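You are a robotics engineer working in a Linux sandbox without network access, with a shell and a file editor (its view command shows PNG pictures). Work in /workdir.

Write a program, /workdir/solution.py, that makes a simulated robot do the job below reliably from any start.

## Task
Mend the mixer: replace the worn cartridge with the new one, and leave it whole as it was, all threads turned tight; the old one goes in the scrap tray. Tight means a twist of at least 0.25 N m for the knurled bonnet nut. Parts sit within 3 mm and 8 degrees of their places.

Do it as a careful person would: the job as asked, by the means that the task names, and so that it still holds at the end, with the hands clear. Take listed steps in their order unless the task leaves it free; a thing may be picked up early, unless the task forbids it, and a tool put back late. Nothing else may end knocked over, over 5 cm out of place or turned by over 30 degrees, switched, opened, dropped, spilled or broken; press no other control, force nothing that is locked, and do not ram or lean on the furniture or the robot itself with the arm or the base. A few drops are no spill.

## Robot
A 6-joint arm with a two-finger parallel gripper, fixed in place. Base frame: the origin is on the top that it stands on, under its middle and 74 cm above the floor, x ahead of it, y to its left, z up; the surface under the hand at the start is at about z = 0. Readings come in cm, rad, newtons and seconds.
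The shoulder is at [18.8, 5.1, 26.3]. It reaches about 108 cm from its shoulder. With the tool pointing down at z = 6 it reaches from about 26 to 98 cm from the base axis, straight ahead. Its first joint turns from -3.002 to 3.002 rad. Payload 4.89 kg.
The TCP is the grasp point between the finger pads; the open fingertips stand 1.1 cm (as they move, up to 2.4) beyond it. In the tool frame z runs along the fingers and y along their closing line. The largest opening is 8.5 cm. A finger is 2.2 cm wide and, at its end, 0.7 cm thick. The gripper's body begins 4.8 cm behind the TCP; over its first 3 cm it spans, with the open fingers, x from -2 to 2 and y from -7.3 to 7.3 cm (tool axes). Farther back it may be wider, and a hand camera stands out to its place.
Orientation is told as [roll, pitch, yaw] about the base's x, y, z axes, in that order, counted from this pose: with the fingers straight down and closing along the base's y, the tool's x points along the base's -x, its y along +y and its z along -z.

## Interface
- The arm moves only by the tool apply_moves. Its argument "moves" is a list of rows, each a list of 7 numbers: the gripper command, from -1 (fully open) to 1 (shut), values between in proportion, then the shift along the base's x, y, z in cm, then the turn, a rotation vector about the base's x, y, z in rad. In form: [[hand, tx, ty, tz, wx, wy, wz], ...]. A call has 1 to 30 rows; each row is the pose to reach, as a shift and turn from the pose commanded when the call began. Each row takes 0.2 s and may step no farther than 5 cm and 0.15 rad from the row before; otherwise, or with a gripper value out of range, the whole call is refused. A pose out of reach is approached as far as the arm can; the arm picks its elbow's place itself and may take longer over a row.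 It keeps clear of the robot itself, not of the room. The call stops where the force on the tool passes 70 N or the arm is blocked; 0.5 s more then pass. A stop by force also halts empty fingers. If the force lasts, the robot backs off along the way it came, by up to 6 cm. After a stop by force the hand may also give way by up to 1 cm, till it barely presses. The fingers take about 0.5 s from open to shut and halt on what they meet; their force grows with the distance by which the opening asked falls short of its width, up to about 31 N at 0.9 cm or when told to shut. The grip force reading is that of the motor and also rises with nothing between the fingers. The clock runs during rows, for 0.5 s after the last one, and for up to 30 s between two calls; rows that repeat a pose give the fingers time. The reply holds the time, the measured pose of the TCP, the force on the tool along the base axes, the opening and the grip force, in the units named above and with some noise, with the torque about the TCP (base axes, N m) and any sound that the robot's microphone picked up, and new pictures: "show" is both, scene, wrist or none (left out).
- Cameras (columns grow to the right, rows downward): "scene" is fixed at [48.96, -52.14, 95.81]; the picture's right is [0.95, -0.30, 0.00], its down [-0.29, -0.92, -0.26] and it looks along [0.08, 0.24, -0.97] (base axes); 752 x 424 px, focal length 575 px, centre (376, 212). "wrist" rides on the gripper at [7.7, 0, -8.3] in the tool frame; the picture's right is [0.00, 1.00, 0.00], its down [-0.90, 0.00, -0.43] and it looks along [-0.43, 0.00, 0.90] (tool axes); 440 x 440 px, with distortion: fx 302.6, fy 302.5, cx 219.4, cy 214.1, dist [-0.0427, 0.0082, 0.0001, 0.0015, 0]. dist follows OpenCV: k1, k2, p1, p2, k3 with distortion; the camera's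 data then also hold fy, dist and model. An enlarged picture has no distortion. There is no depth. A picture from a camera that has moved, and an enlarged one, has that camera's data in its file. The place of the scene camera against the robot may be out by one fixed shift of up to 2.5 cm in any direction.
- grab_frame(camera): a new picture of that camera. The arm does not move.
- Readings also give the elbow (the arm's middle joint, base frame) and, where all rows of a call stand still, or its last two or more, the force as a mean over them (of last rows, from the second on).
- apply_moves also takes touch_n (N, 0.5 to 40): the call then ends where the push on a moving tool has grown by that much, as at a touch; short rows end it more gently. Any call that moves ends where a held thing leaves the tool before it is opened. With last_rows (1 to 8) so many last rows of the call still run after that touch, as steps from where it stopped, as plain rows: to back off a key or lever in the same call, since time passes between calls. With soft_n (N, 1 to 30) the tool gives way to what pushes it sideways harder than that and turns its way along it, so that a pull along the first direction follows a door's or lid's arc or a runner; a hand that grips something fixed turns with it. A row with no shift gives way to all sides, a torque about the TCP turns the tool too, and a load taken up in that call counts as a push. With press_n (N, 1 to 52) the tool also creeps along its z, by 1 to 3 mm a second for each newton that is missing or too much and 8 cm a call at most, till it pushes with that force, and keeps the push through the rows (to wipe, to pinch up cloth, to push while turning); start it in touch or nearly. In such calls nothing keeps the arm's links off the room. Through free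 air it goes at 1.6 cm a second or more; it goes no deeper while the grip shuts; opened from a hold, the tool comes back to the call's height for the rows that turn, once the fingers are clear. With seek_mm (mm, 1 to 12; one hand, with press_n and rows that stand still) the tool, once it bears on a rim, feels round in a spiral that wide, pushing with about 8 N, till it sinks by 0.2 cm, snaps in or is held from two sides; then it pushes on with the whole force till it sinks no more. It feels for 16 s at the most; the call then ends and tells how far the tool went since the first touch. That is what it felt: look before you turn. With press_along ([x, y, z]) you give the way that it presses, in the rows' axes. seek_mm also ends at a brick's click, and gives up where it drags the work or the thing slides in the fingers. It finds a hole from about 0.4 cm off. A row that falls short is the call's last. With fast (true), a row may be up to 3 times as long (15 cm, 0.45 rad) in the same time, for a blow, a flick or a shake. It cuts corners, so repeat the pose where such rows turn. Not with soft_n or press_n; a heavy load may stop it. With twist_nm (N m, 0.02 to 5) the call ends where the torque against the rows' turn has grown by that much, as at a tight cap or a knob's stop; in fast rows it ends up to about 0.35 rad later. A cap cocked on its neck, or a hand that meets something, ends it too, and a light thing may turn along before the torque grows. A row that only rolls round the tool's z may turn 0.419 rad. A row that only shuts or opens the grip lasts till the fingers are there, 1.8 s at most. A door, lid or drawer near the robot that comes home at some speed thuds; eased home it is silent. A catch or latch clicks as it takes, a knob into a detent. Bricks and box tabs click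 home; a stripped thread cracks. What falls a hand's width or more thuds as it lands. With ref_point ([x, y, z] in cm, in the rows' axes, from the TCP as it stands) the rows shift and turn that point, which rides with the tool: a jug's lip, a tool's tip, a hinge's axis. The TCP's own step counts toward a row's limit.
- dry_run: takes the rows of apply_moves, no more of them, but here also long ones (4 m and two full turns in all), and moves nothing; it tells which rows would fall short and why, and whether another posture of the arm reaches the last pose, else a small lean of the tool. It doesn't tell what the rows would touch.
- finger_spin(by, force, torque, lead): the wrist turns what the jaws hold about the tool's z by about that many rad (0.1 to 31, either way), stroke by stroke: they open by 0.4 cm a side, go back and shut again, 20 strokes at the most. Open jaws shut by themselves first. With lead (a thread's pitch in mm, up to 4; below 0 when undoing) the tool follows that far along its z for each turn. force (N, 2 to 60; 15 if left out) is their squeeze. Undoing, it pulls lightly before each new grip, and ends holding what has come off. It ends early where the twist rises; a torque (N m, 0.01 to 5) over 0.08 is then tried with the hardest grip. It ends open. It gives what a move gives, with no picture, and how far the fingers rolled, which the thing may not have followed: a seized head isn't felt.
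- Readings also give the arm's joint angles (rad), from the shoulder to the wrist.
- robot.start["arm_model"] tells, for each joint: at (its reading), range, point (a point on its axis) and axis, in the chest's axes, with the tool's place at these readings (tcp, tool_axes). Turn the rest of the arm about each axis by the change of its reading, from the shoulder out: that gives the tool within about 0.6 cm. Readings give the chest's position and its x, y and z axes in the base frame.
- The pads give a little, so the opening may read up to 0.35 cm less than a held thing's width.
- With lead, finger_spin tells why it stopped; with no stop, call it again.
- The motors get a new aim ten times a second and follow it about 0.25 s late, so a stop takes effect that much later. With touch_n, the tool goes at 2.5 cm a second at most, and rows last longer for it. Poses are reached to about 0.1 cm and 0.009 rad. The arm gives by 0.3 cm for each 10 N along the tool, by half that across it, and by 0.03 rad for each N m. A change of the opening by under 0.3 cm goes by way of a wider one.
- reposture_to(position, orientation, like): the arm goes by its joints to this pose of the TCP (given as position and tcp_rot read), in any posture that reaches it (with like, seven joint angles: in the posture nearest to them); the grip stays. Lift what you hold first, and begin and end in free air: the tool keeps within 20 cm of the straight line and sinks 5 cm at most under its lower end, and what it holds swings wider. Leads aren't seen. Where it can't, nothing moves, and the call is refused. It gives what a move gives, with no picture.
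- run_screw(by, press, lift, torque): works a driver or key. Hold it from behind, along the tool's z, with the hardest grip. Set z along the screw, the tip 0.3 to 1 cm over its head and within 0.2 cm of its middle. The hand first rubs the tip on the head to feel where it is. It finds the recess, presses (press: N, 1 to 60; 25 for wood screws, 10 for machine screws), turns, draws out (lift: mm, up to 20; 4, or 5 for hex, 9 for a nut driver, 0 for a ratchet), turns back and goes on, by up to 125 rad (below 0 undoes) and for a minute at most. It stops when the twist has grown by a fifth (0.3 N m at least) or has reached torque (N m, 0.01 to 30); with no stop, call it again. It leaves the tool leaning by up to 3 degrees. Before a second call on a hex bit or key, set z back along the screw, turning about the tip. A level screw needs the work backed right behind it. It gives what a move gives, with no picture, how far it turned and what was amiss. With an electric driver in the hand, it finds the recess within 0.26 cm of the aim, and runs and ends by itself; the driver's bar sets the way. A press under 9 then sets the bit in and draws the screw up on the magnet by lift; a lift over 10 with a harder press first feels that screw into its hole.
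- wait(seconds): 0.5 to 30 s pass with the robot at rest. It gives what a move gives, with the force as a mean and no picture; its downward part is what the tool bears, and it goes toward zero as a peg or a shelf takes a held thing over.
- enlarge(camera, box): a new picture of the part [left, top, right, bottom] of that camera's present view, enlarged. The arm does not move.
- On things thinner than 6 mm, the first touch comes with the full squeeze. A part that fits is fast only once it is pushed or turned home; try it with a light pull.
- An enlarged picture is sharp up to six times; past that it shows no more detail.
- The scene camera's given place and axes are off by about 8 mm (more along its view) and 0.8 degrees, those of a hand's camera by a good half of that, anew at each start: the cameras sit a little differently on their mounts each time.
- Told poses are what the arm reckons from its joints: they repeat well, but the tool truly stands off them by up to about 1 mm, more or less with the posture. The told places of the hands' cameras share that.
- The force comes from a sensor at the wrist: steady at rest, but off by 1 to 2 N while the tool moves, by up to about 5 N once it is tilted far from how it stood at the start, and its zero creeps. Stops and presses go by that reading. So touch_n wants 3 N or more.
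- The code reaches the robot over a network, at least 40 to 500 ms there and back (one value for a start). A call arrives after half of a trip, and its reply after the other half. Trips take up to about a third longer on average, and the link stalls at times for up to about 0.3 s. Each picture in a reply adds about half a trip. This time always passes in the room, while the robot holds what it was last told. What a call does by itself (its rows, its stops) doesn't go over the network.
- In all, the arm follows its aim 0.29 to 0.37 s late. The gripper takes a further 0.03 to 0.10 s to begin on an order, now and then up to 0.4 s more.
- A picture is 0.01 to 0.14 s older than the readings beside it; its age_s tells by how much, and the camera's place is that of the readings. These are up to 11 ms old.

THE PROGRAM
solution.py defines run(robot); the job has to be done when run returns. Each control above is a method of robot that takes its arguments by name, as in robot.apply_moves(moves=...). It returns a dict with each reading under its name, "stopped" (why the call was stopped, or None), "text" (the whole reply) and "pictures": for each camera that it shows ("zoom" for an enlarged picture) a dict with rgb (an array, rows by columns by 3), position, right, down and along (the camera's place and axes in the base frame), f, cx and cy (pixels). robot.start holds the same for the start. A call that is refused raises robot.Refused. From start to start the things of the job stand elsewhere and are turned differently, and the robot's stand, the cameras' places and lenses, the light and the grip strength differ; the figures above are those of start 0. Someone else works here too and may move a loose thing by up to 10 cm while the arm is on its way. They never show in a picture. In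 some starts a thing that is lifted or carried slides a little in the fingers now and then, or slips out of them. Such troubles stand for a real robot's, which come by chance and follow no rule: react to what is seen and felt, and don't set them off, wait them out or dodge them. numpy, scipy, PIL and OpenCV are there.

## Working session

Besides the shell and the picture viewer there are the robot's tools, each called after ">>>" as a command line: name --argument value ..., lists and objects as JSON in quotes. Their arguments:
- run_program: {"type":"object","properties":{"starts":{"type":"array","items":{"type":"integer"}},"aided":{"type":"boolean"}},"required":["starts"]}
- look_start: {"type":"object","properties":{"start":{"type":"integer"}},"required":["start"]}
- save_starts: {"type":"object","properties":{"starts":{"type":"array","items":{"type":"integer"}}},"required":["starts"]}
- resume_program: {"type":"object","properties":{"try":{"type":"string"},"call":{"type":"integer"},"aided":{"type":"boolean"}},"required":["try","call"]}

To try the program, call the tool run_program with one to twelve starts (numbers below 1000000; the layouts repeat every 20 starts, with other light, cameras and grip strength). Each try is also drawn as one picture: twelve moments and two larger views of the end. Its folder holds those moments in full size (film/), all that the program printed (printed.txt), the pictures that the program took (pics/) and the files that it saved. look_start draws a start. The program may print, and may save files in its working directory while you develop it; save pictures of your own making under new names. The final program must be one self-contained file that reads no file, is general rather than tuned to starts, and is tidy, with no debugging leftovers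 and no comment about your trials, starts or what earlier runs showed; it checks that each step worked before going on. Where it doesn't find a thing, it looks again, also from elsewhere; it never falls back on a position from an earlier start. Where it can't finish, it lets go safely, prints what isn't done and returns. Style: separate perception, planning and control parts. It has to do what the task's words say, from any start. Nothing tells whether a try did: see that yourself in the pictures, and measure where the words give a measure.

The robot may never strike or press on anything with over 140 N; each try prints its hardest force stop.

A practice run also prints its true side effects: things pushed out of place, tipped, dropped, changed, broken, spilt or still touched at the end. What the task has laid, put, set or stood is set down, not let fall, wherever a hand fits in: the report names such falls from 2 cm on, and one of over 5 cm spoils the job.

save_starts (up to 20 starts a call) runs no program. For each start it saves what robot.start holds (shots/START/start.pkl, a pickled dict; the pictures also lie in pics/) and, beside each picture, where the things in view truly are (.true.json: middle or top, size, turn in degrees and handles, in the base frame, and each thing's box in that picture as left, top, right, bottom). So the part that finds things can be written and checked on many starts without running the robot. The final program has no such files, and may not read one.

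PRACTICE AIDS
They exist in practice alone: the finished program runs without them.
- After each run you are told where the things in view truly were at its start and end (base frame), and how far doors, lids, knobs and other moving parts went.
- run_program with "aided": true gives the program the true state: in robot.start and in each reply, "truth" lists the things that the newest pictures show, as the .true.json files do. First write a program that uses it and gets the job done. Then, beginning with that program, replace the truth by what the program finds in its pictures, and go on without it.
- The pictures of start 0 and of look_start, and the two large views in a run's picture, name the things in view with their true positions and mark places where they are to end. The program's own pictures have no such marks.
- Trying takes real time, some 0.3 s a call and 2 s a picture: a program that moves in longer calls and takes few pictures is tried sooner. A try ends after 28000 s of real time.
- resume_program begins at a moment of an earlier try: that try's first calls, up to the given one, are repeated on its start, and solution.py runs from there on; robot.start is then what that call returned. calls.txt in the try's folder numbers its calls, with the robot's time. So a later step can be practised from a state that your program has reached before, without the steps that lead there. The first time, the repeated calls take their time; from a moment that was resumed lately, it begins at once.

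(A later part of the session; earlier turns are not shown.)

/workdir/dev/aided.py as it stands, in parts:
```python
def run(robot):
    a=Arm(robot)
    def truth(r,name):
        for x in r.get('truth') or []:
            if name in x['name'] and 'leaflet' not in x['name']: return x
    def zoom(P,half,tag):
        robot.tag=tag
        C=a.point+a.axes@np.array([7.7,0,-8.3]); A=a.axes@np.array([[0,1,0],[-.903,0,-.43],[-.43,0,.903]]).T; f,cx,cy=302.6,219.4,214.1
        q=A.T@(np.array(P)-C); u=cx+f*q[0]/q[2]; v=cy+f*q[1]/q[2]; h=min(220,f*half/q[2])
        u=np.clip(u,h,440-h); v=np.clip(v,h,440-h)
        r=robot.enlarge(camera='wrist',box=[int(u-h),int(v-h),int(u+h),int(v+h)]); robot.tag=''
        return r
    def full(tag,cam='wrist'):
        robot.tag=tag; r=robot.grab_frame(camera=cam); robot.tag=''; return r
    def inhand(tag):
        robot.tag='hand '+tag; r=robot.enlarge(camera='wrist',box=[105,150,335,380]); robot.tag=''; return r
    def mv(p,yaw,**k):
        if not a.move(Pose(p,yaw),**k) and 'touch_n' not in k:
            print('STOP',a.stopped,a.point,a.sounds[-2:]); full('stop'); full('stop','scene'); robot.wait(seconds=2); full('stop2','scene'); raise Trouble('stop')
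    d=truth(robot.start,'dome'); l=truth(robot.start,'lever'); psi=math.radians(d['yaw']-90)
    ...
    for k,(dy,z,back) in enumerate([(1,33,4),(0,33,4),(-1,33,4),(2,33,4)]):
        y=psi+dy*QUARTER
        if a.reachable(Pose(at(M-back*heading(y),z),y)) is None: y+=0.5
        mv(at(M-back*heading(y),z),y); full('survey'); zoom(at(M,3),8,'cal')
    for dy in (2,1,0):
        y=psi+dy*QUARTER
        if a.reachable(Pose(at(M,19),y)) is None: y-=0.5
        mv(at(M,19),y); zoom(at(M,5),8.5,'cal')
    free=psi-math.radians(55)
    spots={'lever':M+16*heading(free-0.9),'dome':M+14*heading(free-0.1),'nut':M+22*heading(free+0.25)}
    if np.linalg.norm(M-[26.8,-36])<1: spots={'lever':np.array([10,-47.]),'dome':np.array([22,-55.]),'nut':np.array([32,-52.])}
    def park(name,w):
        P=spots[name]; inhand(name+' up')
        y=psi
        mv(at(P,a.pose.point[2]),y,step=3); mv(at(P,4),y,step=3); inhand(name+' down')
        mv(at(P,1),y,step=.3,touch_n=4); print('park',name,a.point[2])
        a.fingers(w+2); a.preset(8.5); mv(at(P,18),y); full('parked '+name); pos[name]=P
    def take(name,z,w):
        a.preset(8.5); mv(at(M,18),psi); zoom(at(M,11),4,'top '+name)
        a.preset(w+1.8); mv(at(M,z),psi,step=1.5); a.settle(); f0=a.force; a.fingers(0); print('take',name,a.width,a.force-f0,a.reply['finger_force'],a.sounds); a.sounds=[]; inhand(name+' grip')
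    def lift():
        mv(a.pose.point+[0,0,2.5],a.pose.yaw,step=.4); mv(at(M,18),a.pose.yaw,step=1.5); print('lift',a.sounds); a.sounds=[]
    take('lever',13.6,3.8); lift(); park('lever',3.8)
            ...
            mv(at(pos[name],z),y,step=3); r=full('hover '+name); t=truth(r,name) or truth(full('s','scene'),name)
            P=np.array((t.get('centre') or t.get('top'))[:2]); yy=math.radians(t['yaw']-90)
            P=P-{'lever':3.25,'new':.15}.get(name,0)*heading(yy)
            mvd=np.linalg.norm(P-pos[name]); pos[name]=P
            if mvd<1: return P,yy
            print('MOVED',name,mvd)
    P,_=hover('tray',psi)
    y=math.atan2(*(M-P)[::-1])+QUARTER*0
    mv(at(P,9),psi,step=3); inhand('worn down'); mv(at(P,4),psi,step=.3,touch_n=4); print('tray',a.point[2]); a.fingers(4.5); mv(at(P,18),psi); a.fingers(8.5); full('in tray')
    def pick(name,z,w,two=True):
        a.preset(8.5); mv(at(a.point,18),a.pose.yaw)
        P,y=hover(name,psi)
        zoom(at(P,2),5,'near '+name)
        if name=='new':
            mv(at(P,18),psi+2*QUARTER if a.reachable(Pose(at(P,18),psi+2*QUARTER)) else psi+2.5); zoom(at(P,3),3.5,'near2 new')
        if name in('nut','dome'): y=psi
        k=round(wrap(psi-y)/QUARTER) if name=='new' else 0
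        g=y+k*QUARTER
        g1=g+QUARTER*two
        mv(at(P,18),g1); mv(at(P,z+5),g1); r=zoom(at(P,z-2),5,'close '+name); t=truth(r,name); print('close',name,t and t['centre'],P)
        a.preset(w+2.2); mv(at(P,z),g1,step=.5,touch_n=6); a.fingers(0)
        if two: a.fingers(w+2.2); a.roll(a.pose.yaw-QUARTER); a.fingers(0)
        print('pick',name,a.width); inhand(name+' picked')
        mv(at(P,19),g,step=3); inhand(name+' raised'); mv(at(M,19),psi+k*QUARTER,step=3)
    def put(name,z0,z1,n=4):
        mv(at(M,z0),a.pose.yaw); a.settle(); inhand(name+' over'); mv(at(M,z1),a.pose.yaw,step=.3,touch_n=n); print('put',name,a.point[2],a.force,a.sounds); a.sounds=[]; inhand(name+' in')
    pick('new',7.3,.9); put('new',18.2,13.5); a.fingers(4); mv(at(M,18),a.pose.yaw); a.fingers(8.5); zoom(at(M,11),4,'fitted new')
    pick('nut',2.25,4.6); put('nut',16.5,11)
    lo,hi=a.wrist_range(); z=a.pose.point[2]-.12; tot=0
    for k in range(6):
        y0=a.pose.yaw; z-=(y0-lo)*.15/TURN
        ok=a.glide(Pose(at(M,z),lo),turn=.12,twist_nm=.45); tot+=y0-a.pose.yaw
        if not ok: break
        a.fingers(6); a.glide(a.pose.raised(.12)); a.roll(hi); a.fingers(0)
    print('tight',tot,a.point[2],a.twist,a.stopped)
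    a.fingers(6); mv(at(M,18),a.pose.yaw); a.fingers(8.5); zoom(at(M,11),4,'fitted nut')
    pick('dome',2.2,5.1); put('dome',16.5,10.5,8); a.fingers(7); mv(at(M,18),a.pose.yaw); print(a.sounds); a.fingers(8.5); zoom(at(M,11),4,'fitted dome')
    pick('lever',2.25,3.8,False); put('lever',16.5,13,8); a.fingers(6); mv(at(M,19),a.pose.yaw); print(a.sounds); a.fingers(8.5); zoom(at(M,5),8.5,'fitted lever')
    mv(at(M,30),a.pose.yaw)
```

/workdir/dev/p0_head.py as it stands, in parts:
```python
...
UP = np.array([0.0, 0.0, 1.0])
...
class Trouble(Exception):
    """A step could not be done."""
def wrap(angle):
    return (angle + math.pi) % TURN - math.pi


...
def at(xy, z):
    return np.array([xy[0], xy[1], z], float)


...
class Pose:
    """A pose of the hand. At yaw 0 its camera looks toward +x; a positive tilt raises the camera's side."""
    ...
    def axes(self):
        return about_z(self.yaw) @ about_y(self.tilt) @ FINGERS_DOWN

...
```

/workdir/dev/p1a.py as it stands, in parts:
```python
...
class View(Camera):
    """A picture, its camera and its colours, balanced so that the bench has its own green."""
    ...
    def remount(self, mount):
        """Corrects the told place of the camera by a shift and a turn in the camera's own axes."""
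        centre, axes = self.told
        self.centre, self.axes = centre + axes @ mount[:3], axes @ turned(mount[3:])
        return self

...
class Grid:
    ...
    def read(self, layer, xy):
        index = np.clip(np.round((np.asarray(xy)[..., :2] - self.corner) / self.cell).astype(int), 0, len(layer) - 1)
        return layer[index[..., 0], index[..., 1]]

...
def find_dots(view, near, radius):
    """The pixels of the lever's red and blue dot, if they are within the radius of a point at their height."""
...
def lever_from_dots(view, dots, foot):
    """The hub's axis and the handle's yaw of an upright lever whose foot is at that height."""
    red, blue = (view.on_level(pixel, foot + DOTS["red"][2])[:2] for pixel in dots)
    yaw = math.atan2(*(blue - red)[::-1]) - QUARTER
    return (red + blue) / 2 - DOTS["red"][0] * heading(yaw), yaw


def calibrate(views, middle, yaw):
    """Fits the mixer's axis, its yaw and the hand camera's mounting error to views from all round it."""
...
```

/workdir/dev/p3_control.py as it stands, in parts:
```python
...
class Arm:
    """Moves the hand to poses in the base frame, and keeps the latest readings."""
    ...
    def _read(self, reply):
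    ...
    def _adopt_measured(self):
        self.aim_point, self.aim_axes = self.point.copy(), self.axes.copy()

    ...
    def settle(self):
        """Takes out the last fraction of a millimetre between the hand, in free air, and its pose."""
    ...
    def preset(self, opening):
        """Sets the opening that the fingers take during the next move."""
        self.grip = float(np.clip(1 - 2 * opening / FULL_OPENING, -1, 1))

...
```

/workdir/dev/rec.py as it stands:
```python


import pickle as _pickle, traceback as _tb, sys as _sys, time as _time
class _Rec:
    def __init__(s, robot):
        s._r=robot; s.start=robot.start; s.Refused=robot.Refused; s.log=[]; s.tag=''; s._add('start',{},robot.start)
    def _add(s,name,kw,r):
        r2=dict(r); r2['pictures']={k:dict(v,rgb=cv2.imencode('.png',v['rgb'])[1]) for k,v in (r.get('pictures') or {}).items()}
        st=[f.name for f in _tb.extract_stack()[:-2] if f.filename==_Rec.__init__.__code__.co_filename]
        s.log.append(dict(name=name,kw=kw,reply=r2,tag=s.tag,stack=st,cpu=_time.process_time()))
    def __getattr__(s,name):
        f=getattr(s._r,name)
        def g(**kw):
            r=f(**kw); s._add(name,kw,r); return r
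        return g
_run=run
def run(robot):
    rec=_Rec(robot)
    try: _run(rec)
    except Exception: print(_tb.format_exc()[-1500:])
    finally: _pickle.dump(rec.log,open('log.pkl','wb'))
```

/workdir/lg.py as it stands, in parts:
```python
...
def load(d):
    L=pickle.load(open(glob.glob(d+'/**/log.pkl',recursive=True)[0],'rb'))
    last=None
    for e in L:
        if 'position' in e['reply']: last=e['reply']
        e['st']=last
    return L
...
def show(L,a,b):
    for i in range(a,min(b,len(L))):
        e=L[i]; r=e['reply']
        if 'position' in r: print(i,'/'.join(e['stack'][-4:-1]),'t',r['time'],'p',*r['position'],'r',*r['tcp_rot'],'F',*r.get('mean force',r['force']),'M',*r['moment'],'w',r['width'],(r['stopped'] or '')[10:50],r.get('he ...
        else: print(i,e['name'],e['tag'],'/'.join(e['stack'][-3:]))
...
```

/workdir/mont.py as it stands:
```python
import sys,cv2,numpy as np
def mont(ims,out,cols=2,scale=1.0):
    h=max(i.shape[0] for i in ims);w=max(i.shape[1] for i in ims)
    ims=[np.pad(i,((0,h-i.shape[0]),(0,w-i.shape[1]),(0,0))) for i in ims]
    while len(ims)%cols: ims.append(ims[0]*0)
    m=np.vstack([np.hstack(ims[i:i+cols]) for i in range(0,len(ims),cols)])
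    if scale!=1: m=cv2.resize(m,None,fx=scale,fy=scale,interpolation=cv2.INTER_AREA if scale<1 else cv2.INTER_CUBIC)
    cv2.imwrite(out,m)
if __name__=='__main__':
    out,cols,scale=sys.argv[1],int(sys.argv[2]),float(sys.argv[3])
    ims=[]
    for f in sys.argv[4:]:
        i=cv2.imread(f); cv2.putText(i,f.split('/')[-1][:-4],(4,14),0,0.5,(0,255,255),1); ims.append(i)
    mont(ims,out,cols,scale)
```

View /workdir/v/a.png

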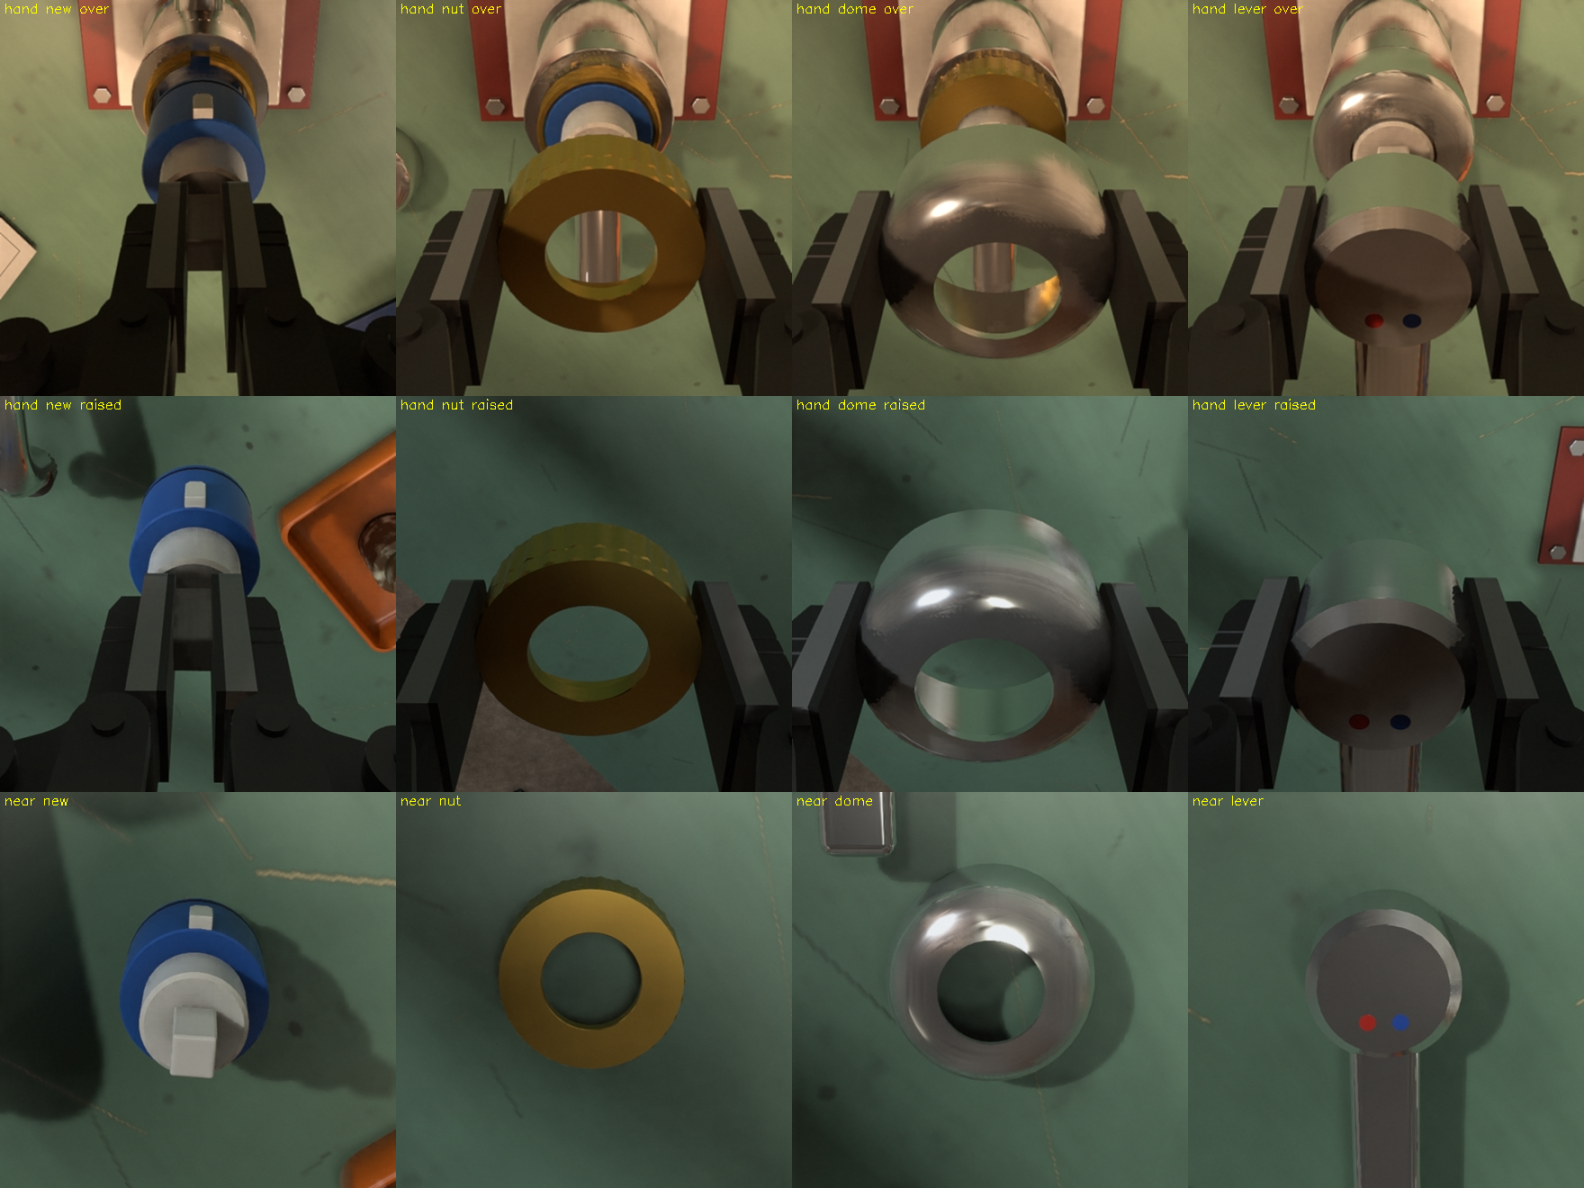

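```bash
cd /workdir; python3 - <<'EOF'
s=open('dev/aided.py').read()
s=s.replace("r=robot.enlarge(camera='wrist',box=[int(u-h),int(v-h),int(u+h),int(v+h)]); robot.tag=''","r=robot.enlarge(camera='wrist',box=[int(u-h),int(v-h),int(u+h),int(v+h)]); robot.tag=''\n        if tag=='cal': cal.append(View(r['pictures']['zoom']))")
s=s.replace("    a=Arm(robot)\n","    a=Arm(robot); cal=[]; S={'e':0,'held':None}; out=[]\n    def print(*x): out.append(' '.join(str(np.round(v,2) if isinstance(v,(float,np.ndarray)) else v) for v in x))\n    robot.out=out\n")
s=s.replace("    free=psi-","    M0=M; M,p2,mount=calibrate(cal,M,psi); print('cal',M-M0,math.degrees(wrap(p2-psi))); psi+=wrap(p2-psi)\n    free=psi-")
s=s.replace("P=spots[name]; inhand(name+' up')","""P=spots[name]; r=inhand(name+' up')
        if name=='lever':
            v=View(r['pictures']['zoom']).remount(mount); dd=find_dots(v,a.point+.43*UP,1.5)
            if dd is not None:
                c,_=lever_from_dots(v,dd,a.point[2]-2.1); S['e']=(a.axes.T@(at(c,a.point[2])-a.point))[1]; print('e',S['e'])
                if abs(S['e'])>.15: S['e']=0""")
s=s.replace("mv(at(P,1),y,step=.3,touch_n=4); print('park',name,a.point[2])","mv(at(P,1),y,step=.1,touch_n=4)")
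s=s.replace("print('take',name,a.width,a.force-f0,a.reply['finger_force'],a.sounds); ","S['held']=name; ").replace("print('lift',a.sounds); ","").replace("print('close',name,t and t['centre'],P)","pass").replace("print('pick',name,a.width); ","S['held']=name; ").replace("step=.3,touch_n=4); print('tray',a.point[2])","step=.15,touch_n=4)").replace(",a.twist,a.stopped)",",a.twist)")
s=s.replace("""        mv(at(M,z0),a.pose.yaw); a.settle(); inhand(name+' over'); mv(at(M,z1),a.pose.yaw,step=.3,touch_n=n); print('put',name,a.point[2],a.force,a.sounds); a.sounds=[]; inhand(name+' in')""",
"""        off=a.pose.axes@[0 if name=='lever' else S['e'],S['e'],0]
        mv(at(M,z0)-off,a.pose.yaw); a.settle(); inhand(name+' over'); mv(at(M,z1)-off,a.pose.yaw,step=.15,touch_n=n); print('put',name,a.point[2],a.sounds)
        for i in range(3):
            if a.point[2]<z1+1.0: break
            p0=a.point; a._read(robot.apply_moves(moves=[[1,0,0,0,0,0,0]]*2,press_n=5,seek_mm=2)); a._adopt_measured(); a.pose=Pose(a.point,a.pose.yaw)
            print('seek',a.point-p0); mv(at(a.point,z1),a.pose.yaw,step=.15,touch_n=n); print(a.point[2],a.sounds)
        a.sounds=[]; inhand(name+' in')""")
s=s.replace("robot.wait(seconds=2); full('stop2','scene'); raise Trouble('stop')","""robot.wait(seconds=2); t=truth(full('stop2','scene'),S['held']) or truth(full('stop2'),S['held']); print(S['held'],t and (t['centre'],t['tilt']))
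            if t:
                a.preset(8.5); mv(at(a.point,19),a.pose.yaw)
                for y in (-1.5,0.5): mv(at(t['centre'],19),y); full('fallen '+S['held']); zoom(np.array(t['centre']),7,'fallenz '+S['held'])
            raise Trouble('stop')""")
s+='''
_job=run
def run(robot):
    try: _job(robot)
    except Trouble as e: robot.out.append(str(e))
    finally: print('; '.join(robot.out))
'''
open('dev/aided.py','w').write(s)
EOF
cat dev/p0_head.py dev/p1a.py dev/p3_control.py dev/aided.py dev/rec.py > solution.py
```

```text
(no output)
```

>>> run_program --starts '[21,22,23,24,25,27,28,29,30,34,37,38]' --aided true

```text
start 21: the program ran to its end; ended at 532 s after 277 calls; force stops 1, the hardest at 70 N; side effects: none; picture: runs/011_start21/film.png
truly, at the start (base frame, cm): new cartridge middle [23.0, -72.1, 3.3], turned 137.0 degrees; chrome dome middle [26.8, -51.0, 10.0], turned -35.0 degrees; mixer lever middle [24.9, -53.7, 12.8], turned -35.0 degrees; scrap tray top [31.8, -76.5, 0.4], turned -90.0 degrees
truly, at the end (base frame, cm): knurled bonnet nut middle [26.8, -51.0, 9.6], turned -29.0 degrees; chrome dome middle [6.0, -46.1, 1.2], turned -26.0 degrees; mixer lever middle [24.9, -53.6, 12.8], turned -35.0 degrees; worn cartridge middle [31.7, -76.6, 3.7], turned -35.0 degrees; scrap tray top [31.8, -76.5, 0.4], turned -90.0 degrees; mixer leaflet middle [53.5, -60.5, 13.3], turned -104.0 degrees; scrap tray middle [31.8, -76.5, 1.3], turned -90.0 degrees
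cal [ 0.01 -0.02] 0.0; e 0.0; put new 17.31 []; seek [-0.03  0.04 -2.76]; 14.55 []; seek [ 0.06 -0.01 -0.02]; 14.55 []; seek [ 0.   -0.1  -0.03]; 14.52 []; put nut 12.46 []; seek [ 0.01  0.09 -0.92]; 11.54 []; tight 19.27 11.1 -0.17; put dome 15.69 []; seek [ 0.36 -0.07  0.  ]; 15.69 []; seek [ 0.31  0.07 -0.01]; 15.68 []; seek [-0.21 -0.13  0.02]; 15.71 []; []; put lever 13.81 ['snap']; []

start 22: the program ran to its end; ended at 38 s after 29 calls; force stops 0; side effects: mx lever is still touched; picture: runs/011_start22/film.png
truly, at the start (base frame, cm): new cartridge middle [53.2, -23.6, 3.3], turned -84.0 degrees; chrome dome middle [44.4, -13.6, 10.0], turned 10.0 degrees; mixer lever middle [45.0, -16.8, 12.8], turned 10.0 degrees; scrap tray top [67.8, -23.3, 0.4], turned 139.0 degrees; scrap tray middle [67.8, -23.3, 1.3], turned 139.0 degrees
truly, at the end (base frame, cm): new cartridge middle [53.2, -23.6, 3.3], turned -84.0 degrees; knurled bonnet nut middle [44.4, -13.6, 9.6], turned 10.0 degrees; chrome dome middle [44.4, -13.6, 10.0], turned 10.0 degrees; mixer lever middle [29.1, -14.8, 17.2], turned 10.0 degrees; worn cartridge middle [44.4, -13.7, 10.1], turned 10.0 degrees; scrap tray top [67.8, -23.3, 0.4], turned 139.0 degrees; black float middle [22.5, 24.6, 2.2], turned -45.0 degrees; mixer leaflet middle [66.0, 4.9, 13.3], turned -39.0 degrees; scrap tray middle [67.8, -23.3, 1.3], turned 139.0 degrees
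cal [ 0.03 -0.03] -0.25; e -0.01; a pose is out of the arm's reach

start 23: the program ran to its end; ended at 446 s after 256 calls; force stops 0; side effects: none; picture: runs/011_start23/film.png
truly, at the start (base frame, cm): new cartridge middle [10.0, -31.3, 3.3], turned -26.0 degrees; chrome dome middle [26.8, -36.0, 10.0], turned -35.0 degrees; mixer lever middle [24.9, -38.7, 12.8], turned -35.0 degrees; scrap tray top [38.4, -39.4, 0.4], turned 81.0 degrees; mixer leaflet middle [57.0, -50.6, 13.3], turned -89.0 degrees; scrap tray middle [38.4, -39.4, 1.3], turned 81.0 degrees
truly, at the end (base frame, cm): chrome dome middle [26.8, -36.0, 10.0], turned -35.0 degrees; mixer lever middle [25.0, -38.7, 12.8], turned -35.0 degrees; worn cartridge middle [37.2, -39.6, 3.7], turned -35.0 degrees; scrap tray top [38.4, -39.4, 0.4], turned 81.0 degrees; scrap tray middle [38.4, -39.4, 1.3], turned 81.0 degrees; mixer leaflet middle [57.0, -50.6, 13.3], turned -89.0 degrees
cal [ 0.04 -0.03] 0.05; e 0.0; put new 17.08 []; seek [ 0.03 -0.04 -2.77]; 14.31 []; put nut 12.51 []; seek [ 0.01  0.11 -0.92]; 11.59 []; tight 19.13 11.11 -0.19; put dome 11.05 ['snap']; []; put lever 13.88 ['snap']; []

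start 24: the program ran to its end; ended at 461 s after 252 calls; force stops 0; side effects: none; picture: runs/011_start24/film.png
truly, at the start (base frame, cm): new cartridge middle [54.8, -22.8, 3.3], turned -162.0 degrees; chrome dome middle [44.4, -27.7, 10.0], turned 10.0 degrees; mixer lever middle [45.0, -30.9, 12.8], turned 10.0 degrees; scrap tray top [59.8, -36.9, 0.4], turned 153.0 degrees; scrap tray middle [59.8, -36.9, 1.3], turned 153.0 degrees
truly, at the end (base frame, cm): chrome dome middle [44.4, -27.7, 10.0], turned 9.0 degrees; mixer lever middle [44.9, -30.9, 12.8], turned 9.0 degrees; worn cartridge middle [59.9, -37.0, 3.7], turned 10.0 degrees; scrap tray top [59.8, -36.9, 0.4], turned 153.0 degrees; scrap tray middle [59.8, -36.9, 1.3], turned 153.0 degrees; mixer leaflet middle [67.6, -9.6, 13.3], turned -49.0 degrees
cal [-0.05 -0.06] -0.16; e -0.0; put new 14.11 []; put nut 11.62 []; tight 19.15 11.19 -0.69; put dome 11.03 ['snap']; []; put lever 15.41 []; seek [-0.04  0.06 -1.6 ]; 13.81 ['snap']; []

start 25: the program ran to its end; ended at 36 s after 29 calls; force stops 0; side effects: none; picture: runs/011_start25/film.png
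truly, at the start (base frame, cm): new cartridge middle [59.0, -19.5, 3.3], turned 88.0 degrees; chrome dome middle [47.9, -10.1, 10.0], turned 10.0 degrees; mixer lever middle [48.5, -13.3, 12.8], turned 10.0 degrees; scrap tray top [69.5, -24.6, 0.4], turned -45.0 degrees; mixer leaflet middle [79.3, -3.9, 13.3], turned -60.0 degrees
truly, at the end (base frame, cm): new cartridge middle [59.0, -19.5, 3.3], turned 88.0 degrees; knurled bonnet nut middle [47.9, -10.1, 9.6], turned 10.0 degrees; chrome dome middle [47.9, -10.1, 10.0], turned 10.0 degrees; mixer lever middle [31.9, -10.8, 6.1], turned 7.0 degrees; worn cartridge middle [48.0, -10.2, 10.1], turned 10.0 degrees; scrap tray top [69.5, -24.6, 0.4], turned -45.0 degrees; scrap tray middle [69.5, -24.6, 1.3], turned -45.0 degrees
cal [-0.02  0.04] 0.38; e -0.05; a pose is out of the arm's reach

start 27: the program ran to its end; ended at 396 s after 253 calls; force stops 0; side effects: none; picture: runs/011_start27/film.png
truly, at the start (base frame, cm): new cartridge middle [63.5, -15.8, 3.3], turned -74.0 degrees; chrome dome middle [55.0, -24.2, 10.0], turned 10.0 degrees; mixer lever middle [55.6, -27.4, 12.8], turned 10.0 degrees; scrap tray top [69.1, -30.8, 0.4], turned 4.0 degrees
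truly, at the end (base frame, cm): chrome dome middle [55.0, -24.2, 10.0], turned 9.0 degrees; mixer lever middle [55.6, -27.4, 12.8], turned 10.0 degrees; worn cartridge middle [69.1, -30.9, 3.7], turned 10.0 degrees; scrap tray top [69.1, -30.8, 0.4], turned 4.0 degrees; scrap tray middle [69.1, -30.8, 1.3], turned 4.0 degrees; mixer leaflet middle [80.3, -7.6, 13.3], turned -41.0 degrees
cal [-0.   -0.01] 0.01; e -0.04; put new 14.12 []; put nut 11.6 []; tight 19.14 11.15 -0.36; put dome 11.02 ['snap']; []; put lever 13.8 ['snap']; []

start 28: the program ran to its end; ended at 42 s after 32 calls; force stops 0; side effects: mx lever is still touched; picture: runs/011_start28/film.png
truly, at the start (base frame, cm): new cartridge middle [39.3, 4.2, 3.3], turned -74.0 degrees; chrome dome middle [40.9, -10.0, 10.0], turned 10.0 degrees; mixer lever middle [41.4, -13.2, 12.8], turned 10.0 degrees; scrap tray top [62.4, -24.5, 0.4], turned -45.0 degrees
truly, at the end (base frame, cm): new cartridge middle [39.3, 4.2, 3.3], turned -74.0 degrees; knurled bonnet nut middle [40.9, -10.0, 9.6], turned 10.0 degrees; chrome dome middle [40.9, -10.0, 10.0], turned 10.0 degrees; mixer lever middle [27.1, -11.6, 17.1], turned 10.0 degrees; worn cartridge middle [40.9, -10.2, 10.1], turned 10.0 degrees; scrap tray top [62.4, -24.5, 0.4], turned -45.0 degrees; black float middle [19.0, 28.1, 2.2], turned -45.0 degrees; mixer leaflet middle [67.3, 3.5, 13.3], turned -50.0 degrees; scrap tray middle [62.4, -24.5, 1.3], turned -45.0 degrees
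cal [ 0.03 -0.01] 0.15; e 0.06; a pose is out of the arm's reach

start 29: the program ran to its end; ended at 47 s after 29 calls; force stops 0; side effects: mx lever is still touched; picture: runs/011_start29/film.png
truly, at the start (base frame, cm): new cartridge middle [49.7, -26.5, 3.3], turned 30.0 degrees; chrome dome middle [40.9, -10.0, 10.0], turned 10.0 degrees; mixer lever middle [41.4, -13.3, 12.8], turned 10.0 degrees; scrap tray top [54.1, -9.4, 0.4], turned -164.0 degrees; mixer leaflet middle [66.7, 5.0, 13.3], turned -46.0 degrees; scrap tray middle [54.1, -9.4, 1.3], turned -164.0 degrees; fill valve leaflet middle [30.2, 40.1, 13.3], turned -45.0 degrees
truly, at the end (base frame, cm): new cartridge middle [49.7, -26.5, 3.3], turned 30.0 degrees; knurled bonnet nut middle [40.9, -10.0, 9.6], turned 10.0 degrees; chrome dome middle [40.9, -10.0, 10.0], turned 10.0 degrees; mixer lever middle [27.2, -11.7, 17.1], turned 10.0 degrees; worn cartridge middle [40.9, -10.2, 10.1], turned 10.0 degrees; scrap tray top [54.1, -9.4, 0.4], turned -164.0 degrees; scrap tray middle [54.1, -9.4, 1.3], turned -164.0 degrees; black float middle [19.0, 28.1, 2.2], turned -45.0 degrees; mixer leaflet middle [66.7, 5.0, 13.3], turned -46.0 degrees
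cal [-0.03  0.05] 0.27; e -0.0; a pose is out of the arm's reach

start 30: the program ran to its end; ended at 430 s after 266 calls; force stops 0; side effects: none; picture: runs/011_start30/film.png
truly, at the start (base frame, cm): new cartridge middle [61.8, -34.1, 3.3], turned -119.0 degrees; chrome dome middle [55.0, -17.1, 10.0], turned 10.0 degrees; mixer lever middle [55.6, -20.3, 12.8], turned 10.0 degrees; scrap tray top [72.4, -27.2, 0.4], turned -113.0 degrees
truly, at the end (base frame, cm): chrome dome middle [55.0, -17.1, 10.0], turned 9.0 degrees; mixer lever middle [55.5, -20.3, 12.8], turned 9.0 degrees; worn cartridge middle [72.5, -27.3, 3.7], turned 10.0 degrees; scrap tray top [72.4, -27.2, 0.4], turned -113.0 degrees; scrap tray middle [72.4, -27.2, 1.3], turned -113.0 degrees; mixer leaflet middle [81.6, -5.5, 13.3], turned -34.0 degrees
cal [-0.05 -0.  ] 0.08; e 0.02; put new 14.04 []; put nut 11.59 []; tight 19.24 11.17 -0.61; put dome 10.99 ['snap']; []; put lever 13.76 ['snap']; []

start 34: the program ran to its end; ended at 452 s after 258 calls; force stops 0; side effects: none; picture: runs/011_start34/film.png
truly, at the start (base frame, cm): new cartridge middle [64.1, -31.5, 3.3], turned 55.0 degrees; chrome dome middle [47.9, -31.3, 10.0], turned 10.0 degrees; mixer lever middle [48.5, -34.5, 12.8], turned 10.0 degrees; scrap tray top [53.3, -43.1, 0.4], turned -5.0 degrees
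truly, at the end (base frame, cm): new cartridge middle [48.0, -31.4, 10.0], turned 10.0 degrees; chrome dome middle [47.9, -31.3, 10.0], turned 10.0 degrees; mixer lever middle [30.8, -32.6, 1.3], turned 22.0 degrees; worn cartridge middle [53.4, -43.3, 3.7], turned 11.0 degrees; scrap tray top [53.3, -43.1, 0.4], turned -5.0 degrees; scrap tray middle [53.3, -43.1, 1.3], turned -5.0 degrees; black float middle [26.0, 6.9, 2.2], turned -45.0 degrees
cal [0.03 0.08] 0.17; e -0.04; put new 17.34 []; seek [ 0.   -0.16 -2.76]; 14.58 []; seek [-0.04  0.17  0.  ]; 14.58 []; seek [ 0.02 -0.01 -0.01]; 14.56 []; put nut 11.62 []; tight 19.13 11.13 -0.53; put dome 10.97 ['snap']; []; STOP stopped in row 6: the held thing left the tool; the commanded pose is now the measured one [ 32.14 -29.47  18.34] []; lever ([30.8, -32.6, 1.3], 0); stop

start 37: the program ran to its end; ended at 40 s after 32 calls; force stops 0; side effects: mx lever is still touched; picture: runs/011_start37/film.png
truly, at the start (base frame, cm): new cartridge middle [51.6, -17.0, 3.3], turned -147.0 degrees; chrome dome middle [40.9, -24.2, 10.0], turned 10.0 degrees; mixer lever middle [41.4, -27.4, 12.8], turned 10.0 degrees; scrap tray top [59.9, -31.9, 0.4], turned 90.0 degrees; mixer leaflet middle [65.9, -6.1, 13.3], turned -42.0 degrees; scrap tray middle [59.9, -31.9, 1.3], turned 90.0 degrees
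truly, at the end (base frame, cm): knurled bonnet nut middle [40.9, -24.2, 9.6], turned 10.0 degrees; chrome dome middle [40.9, -24.2, 10.0], turned 10.0 degrees; mixer lever middle [25.5, -25.6, 17.1], turned 10.0 degrees; worn cartridge middle [40.9, -24.3, 10.1], turned 10.0 degrees; scrap tray top [59.9, -31.9, 0.4], turned 90.0 degrees; scrap tray middle [59.9, -31.9, 1.3], turned 90.0 degrees; mixer leaflet middle [65.9, -6.1, 13.3], turned -42.0 degrees
cal [-0.01  0.02] 0.14; e -0.08; a pose is out of the arm's reach

start 38: the program ran to its end; ended at 231 s after 150 calls; force stops 0; side effects: none; picture: runs/011_start38/film.png
truly, at the start (base frame, cm): new cartridge middle [69.4, -14.5, 3.3], turned -162.0 degrees; chrome dome middle [55.0, -17.1, 10.0], turned 10.0 degrees; mixer lever middle [55.6, -20.3, 12.8], turned 10.0 degrees; scrap tray top [76.6, -31.6, 0.4], turned -45.0 degrees
truly, at the end (base frame, cm): new cartridge middle [66.7, -15.5, 3.3], turned -162.0 degrees; knurled bonnet nut middle [43.8, -36.2, 0.8], turned 26.0 degrees; chrome dome middle [44.1, -26.0, 1.2], turned 10.0 degrees; mixer lever middle [39.7, -18.5, 1.3], turned 10.0 degrees; worn cartridge middle [76.6, -31.6, 3.7], turned 10.0 degrees; scrap tray top [76.6, -31.6, 0.4], turned -45.0 degrees; mixer leaflet middle [86.3, -6.5, 13.3], turned -43.0 degrees; scrap tray middle [76.6, -31.6, 1.3], turned -45.0 degrees
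cal [ 0.02 -0.03] 0.07; e 0.01; STOP stopped in row 1: the held thing left the tool; the commanded pose is now the measured one [ 69.4  -14.65  18.97] ['thud']; new ([66.7, -15.5, 3.3], 0); stop
```

```bash
cd /workdir; python3 -c "
from lg import *
import io,contextlib
for s in (21,23,34,38):
    L=load(f'runs/011_start{s}'); print(s)
    b=io.StringIO()
    with contextlib.redirect_stdout(b): inhand(L)
    print('\n'.join(l for l in b.getvalue().splitlines() if any(k in l for k in (' down',' raised',' over')) or (s==21 and 'dome' in l)))
    for i,e in enumerate(L):
        if e['reply'].get('stopped') and 'as much' not in e['reply']['stopped'] and 'torque' not in e['reply']['stopped']: show(L,i-1,i+1)
L=load('runs/011_start25')
print(L[-3]['reply']['text'][-400:]); show(L,len(L)-6,len(L))
"

```

```text
21
34 hand lever down [-3.26  0.01  1.04] yaw 0 tilt 2 w 3.81
46 hand dome grip [0.01 0.   0.96] yaw 0 tilt 0 w 5.13
49 hand dome up [-0.01  0.04  0.95] yaw 0 tilt 0 w 5.13
52 hand dome down [ 0.02 -0.1   0.97] yaw 0 tilt 0 w 5.13
98 hand nut down [-0.09 -0.    1.49] yaw 21 tilt 0 w 4.59
117 hand worn down [-0.15  0.05  2.59] yaw 0 tilt 0 w 2.4
140 hand new raised [ 0.2  -0.01  3.97] yaw 0 tilt 1 w 0.93
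145 hand new over [ 0.19 -0.02  4.47] yaw 0 tilt 0 w 0.87
173 hand nut raised [-0.02 -0.03  1.45] yaw 22 tilt 0 w 4.59
179 hand nut over [-0.02  0.02  1.48] yaw 22 tilt 1 w 4.59
233 hand dome picked [-0.93 -7.58  1.18] yaw 9 tilt 0 w 0.0
235 hand dome raised [-0.99 -7.53 17.87] yaw 9 tilt 0 w 0.0
241 hand dome over [ -7.88 -19.88  15.18] yaw 9 tilt 0 w 0.0
249 hand dome in [ -8.03 -20.23  14.51] yaw 9 tilt 0 w 0.0
265 hand lever raised [-3.32  0.04  1.03] yaw 0 tilt 0 w 3.81
270 hand lever over [-3.35  0.02  0.98] yaw 0 tilt 0 w 3.81
180 mv/move/glide t 327.3 p 26.79 -51.09 12.46 r 0.004 -0.002 -2.187 F 0.6 0.1 -1.9 M 0.01 0.1 0.01 w 4.59  row 30: the force on the tool changed b 
181 run/run/run t 332.9 p 26.8 -51.0 11.54 r 0.003 -0.002 -2.196 F 0.46 0.49 2.73 M 0.0 -0.01 0.01 w 4.59  row 2: it sank and bears again, or is h 
261 mv/move/glide t 513.5 p 16.92 -38.34 2.21 r -0.002 0.002 -2.178 F 0.6 -0.1 -0.4 M 0.02 0.1 0.0 w 6.0  
262 run/pick/fingers t 514.9 p 16.93 -38.32 2.26 r 0.0 0.002 -2.176 F 0.9 1.03 3.64 M 0.04 0.11 0.01 w 3.81  row 1: the force on the tool passed its 
23
31 hand lever down [-3.2  -0.03  0.86] yaw 0 tilt 0 w 3.79
47 hand dome down [ 0.04 -0.06  0.95] yaw 0 tilt 0 w 5.12
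93 hand nut down [ 0.02 -0.02  1.41] yaw 15 tilt 0 w 4.68
112 hand worn down [-0.6  -0.49  5.22] yaw -1 tilt 12 w 0.92
135 hand new raised [ 0.01 -0.03  4.04] yaw 0 tilt 1 w 0.88
141 hand new over [ 0.02 -0.02  4.28] yaw 0 tilt 1 w 0.88
164 hand nut raised [ 0.01 -0.03  1.5 ] yaw 17 tilt 0 w 4.68
170 hand nut over [-0.02 -0.03  1.51] yaw 16 tilt 1 w 4.68
218 hand dome raised [0.03 0.01 0.99] yaw 0 tilt 0 w 5.12
224 hand dome over [0.   0.04 0.99] yaw 0 tilt 0 w 5.12
243 hand lever raised [-3.26 -0.02  1.1 ] yaw 0 tilt 0 w 3.79
249 hand lever over [-3.29  0.02  1.07] yaw 0 tilt 0 w 3.79
171 mv/move/glide t 296.1 p 26.84 -36.09 12.51 r -0.004 -0.004 -2.183 F 0.1 0.7 -0.6 M -0.07 0.02 -0.01 w 4.68  row 29: the force on the tool changed b 
172 run/run/run t 302.4 p 26.85 -35.98 11.59 r -0.004 -0.002 -2.184 F 0.11 1.37 3.19 M -0.04 0.09 -0.03 w 4.68  row 2: it sank and bears again, or is h 
34
31 hand lever down [-3.3  -0.06  0.87] yaw 0 tilt 0 w 3.8
49 hand dome down [0.02 0.01 0.83] yaw 0 tilt 0 w 5.16
95 hand nut down [-0.03  0.02  1.46] yaw 36 tilt 0 w 4.67
114 hand worn down [-0.2  -0.05  2.54] yaw 1 tilt 0 w 2.4
137 hand new raised [-0.11 -0.09  4.03] yaw 0 tilt 0 w 0.88
143 hand new over [-0.14 -0.06  4.53] yaw 0 tilt 0 w 0.88
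170 hand nut raised [ 0.01 -0.01  1.54] yaw 36 tilt 0 w 4.67
176 hand nut over [-0.06  0.03  1.51] yaw 36 tilt 0 w 4.67
223 hand dome raised [-0.04  0.03  0.95] yaw 0 tilt 0 w 5.16
229 hand dome over [-0.    0.03  0.91] yaw 0 tilt 0 w 5.16
146 mv/move/glide t 253.8 p 47.99 -31.37 14.58 r 0.007 0.008 -1.372 F -0.2 -0.5 1.1 M 0.0 0.02 0.03 w 0.92  row 2: the force on the tool changed by 
147 run/run/run t 265.1 p 47.95 -31.2 14.58 r -0.005 0.003 -1.352 F 0.21 -0.35 4.27 M -0.01 -0.04 0.01 w 0.88  row 2: it sank and bears again, or is h 
148 mv/move/glide t 266.5 p 47.94 -31.21 14.58 r 0.0 0.003 -1.388 F 0.4 -0.8 1.0 M 0.07 -0.03 0.03 w 0.88  row 3: the force on the tool changed by 
149 run/run/run t 276.7 p 47.96 -31.22 14.57 r -0.007 0.003 -1.368 F 0.23 -0.44 4.63 M 0.05 0.0 0.0 w 0.88  row 2: it sank and bears again, or is h 
246 enlarge hand lever picked run/pick/inhand
247 mv/move/glide t 440.7 p 32.14 -29.47 18.34 r 0.005 -0.011 -1.395 F 0.2 -0.4 1.0 M 0.07 0.01 0.02 w 0.0  row 6: the held thing left the tool; th 
38
32 hand lever down [-3.2  -0.05  0.81] yaw 0 tilt 0 w 3.8
50 hand dome down [-0.03 -0.08  0.98] yaw 0 tilt 0 w 5.12
96 hand nut down [-0.06 -0.03  1.52] yaw 16 tilt 1 w 4.68
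115 hand worn down [-0.11 -0.01  2.5 ] yaw 0 tilt 0 w 2.4
138 hand new raised [ 0.07 -2.84 15.66] yaw 0 tilt 0 w 0.0
138 enlarge hand new raised run/pick/inhand
139 mv/move/glide t 220.6 p 69.4 -14.65 18.97 r 0.0 -0.002 -1.255 F -1.3 -0.6 0.5 M 0.1 -0.18 -0.01 w 0.0  row 1: the held thing left the tool; th 
 34.4
position: [47.88, -10.02, 18.03]
tcp_rot: [-0.002, 0.0, -1.393]
force: [-0.6, 0.0, -2.1]
moment: [0.02, -0.08, 0.01]
width: 3.78
finger_force: 35.2
joint angles: [-0.552, 0.049, 0.0, 2.264, 2.311, 1.571, 0.843]
elbow: [8.09, -0.5, 68.81]
joints allow a turn about the tool's z of: [2.094, -3.84]
chest position: [-0.0, -0.0, 26.3]
chest axes: [[1.0, 0.0, 0.0], [0.0, 1.0, 0.0], [0.0, 0.0, 1.0]]
24 run/take/fingers t 31.1 p 47.92 -10.05 13.61 r -0.002 0.0 -1.393 F -0.21 0.26 0.48 M -0.06 -0.07 0.01 w 3.78  pop
25 enlarge hand lever grip run/take/inhand
26 mv/move/glide t 33.3 p 47.89 -10.03 16.11 r -0.002 0.0 -1.393 F -0.9 -0.4 -1.4 M 0.08 -0.13 0.01 w 3.78  
27 mv/move/glide t 34.4 p 47.88 -10.02 18.03 r -0.002 0.0 -1.393 F -0.6 0.0 -2.1 M 0.02 -0.08 0.01 w 3.78  
28 enlarge hand lever up run/park/inhand
29 mv/move/glide t 36.5 p 32.01 -8.3 18.01 r -0.002 0.0 -1.393 F -0.1 -0.2 -0.2 M 0.03 -0.01 0.01 w 3.78  thud
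```

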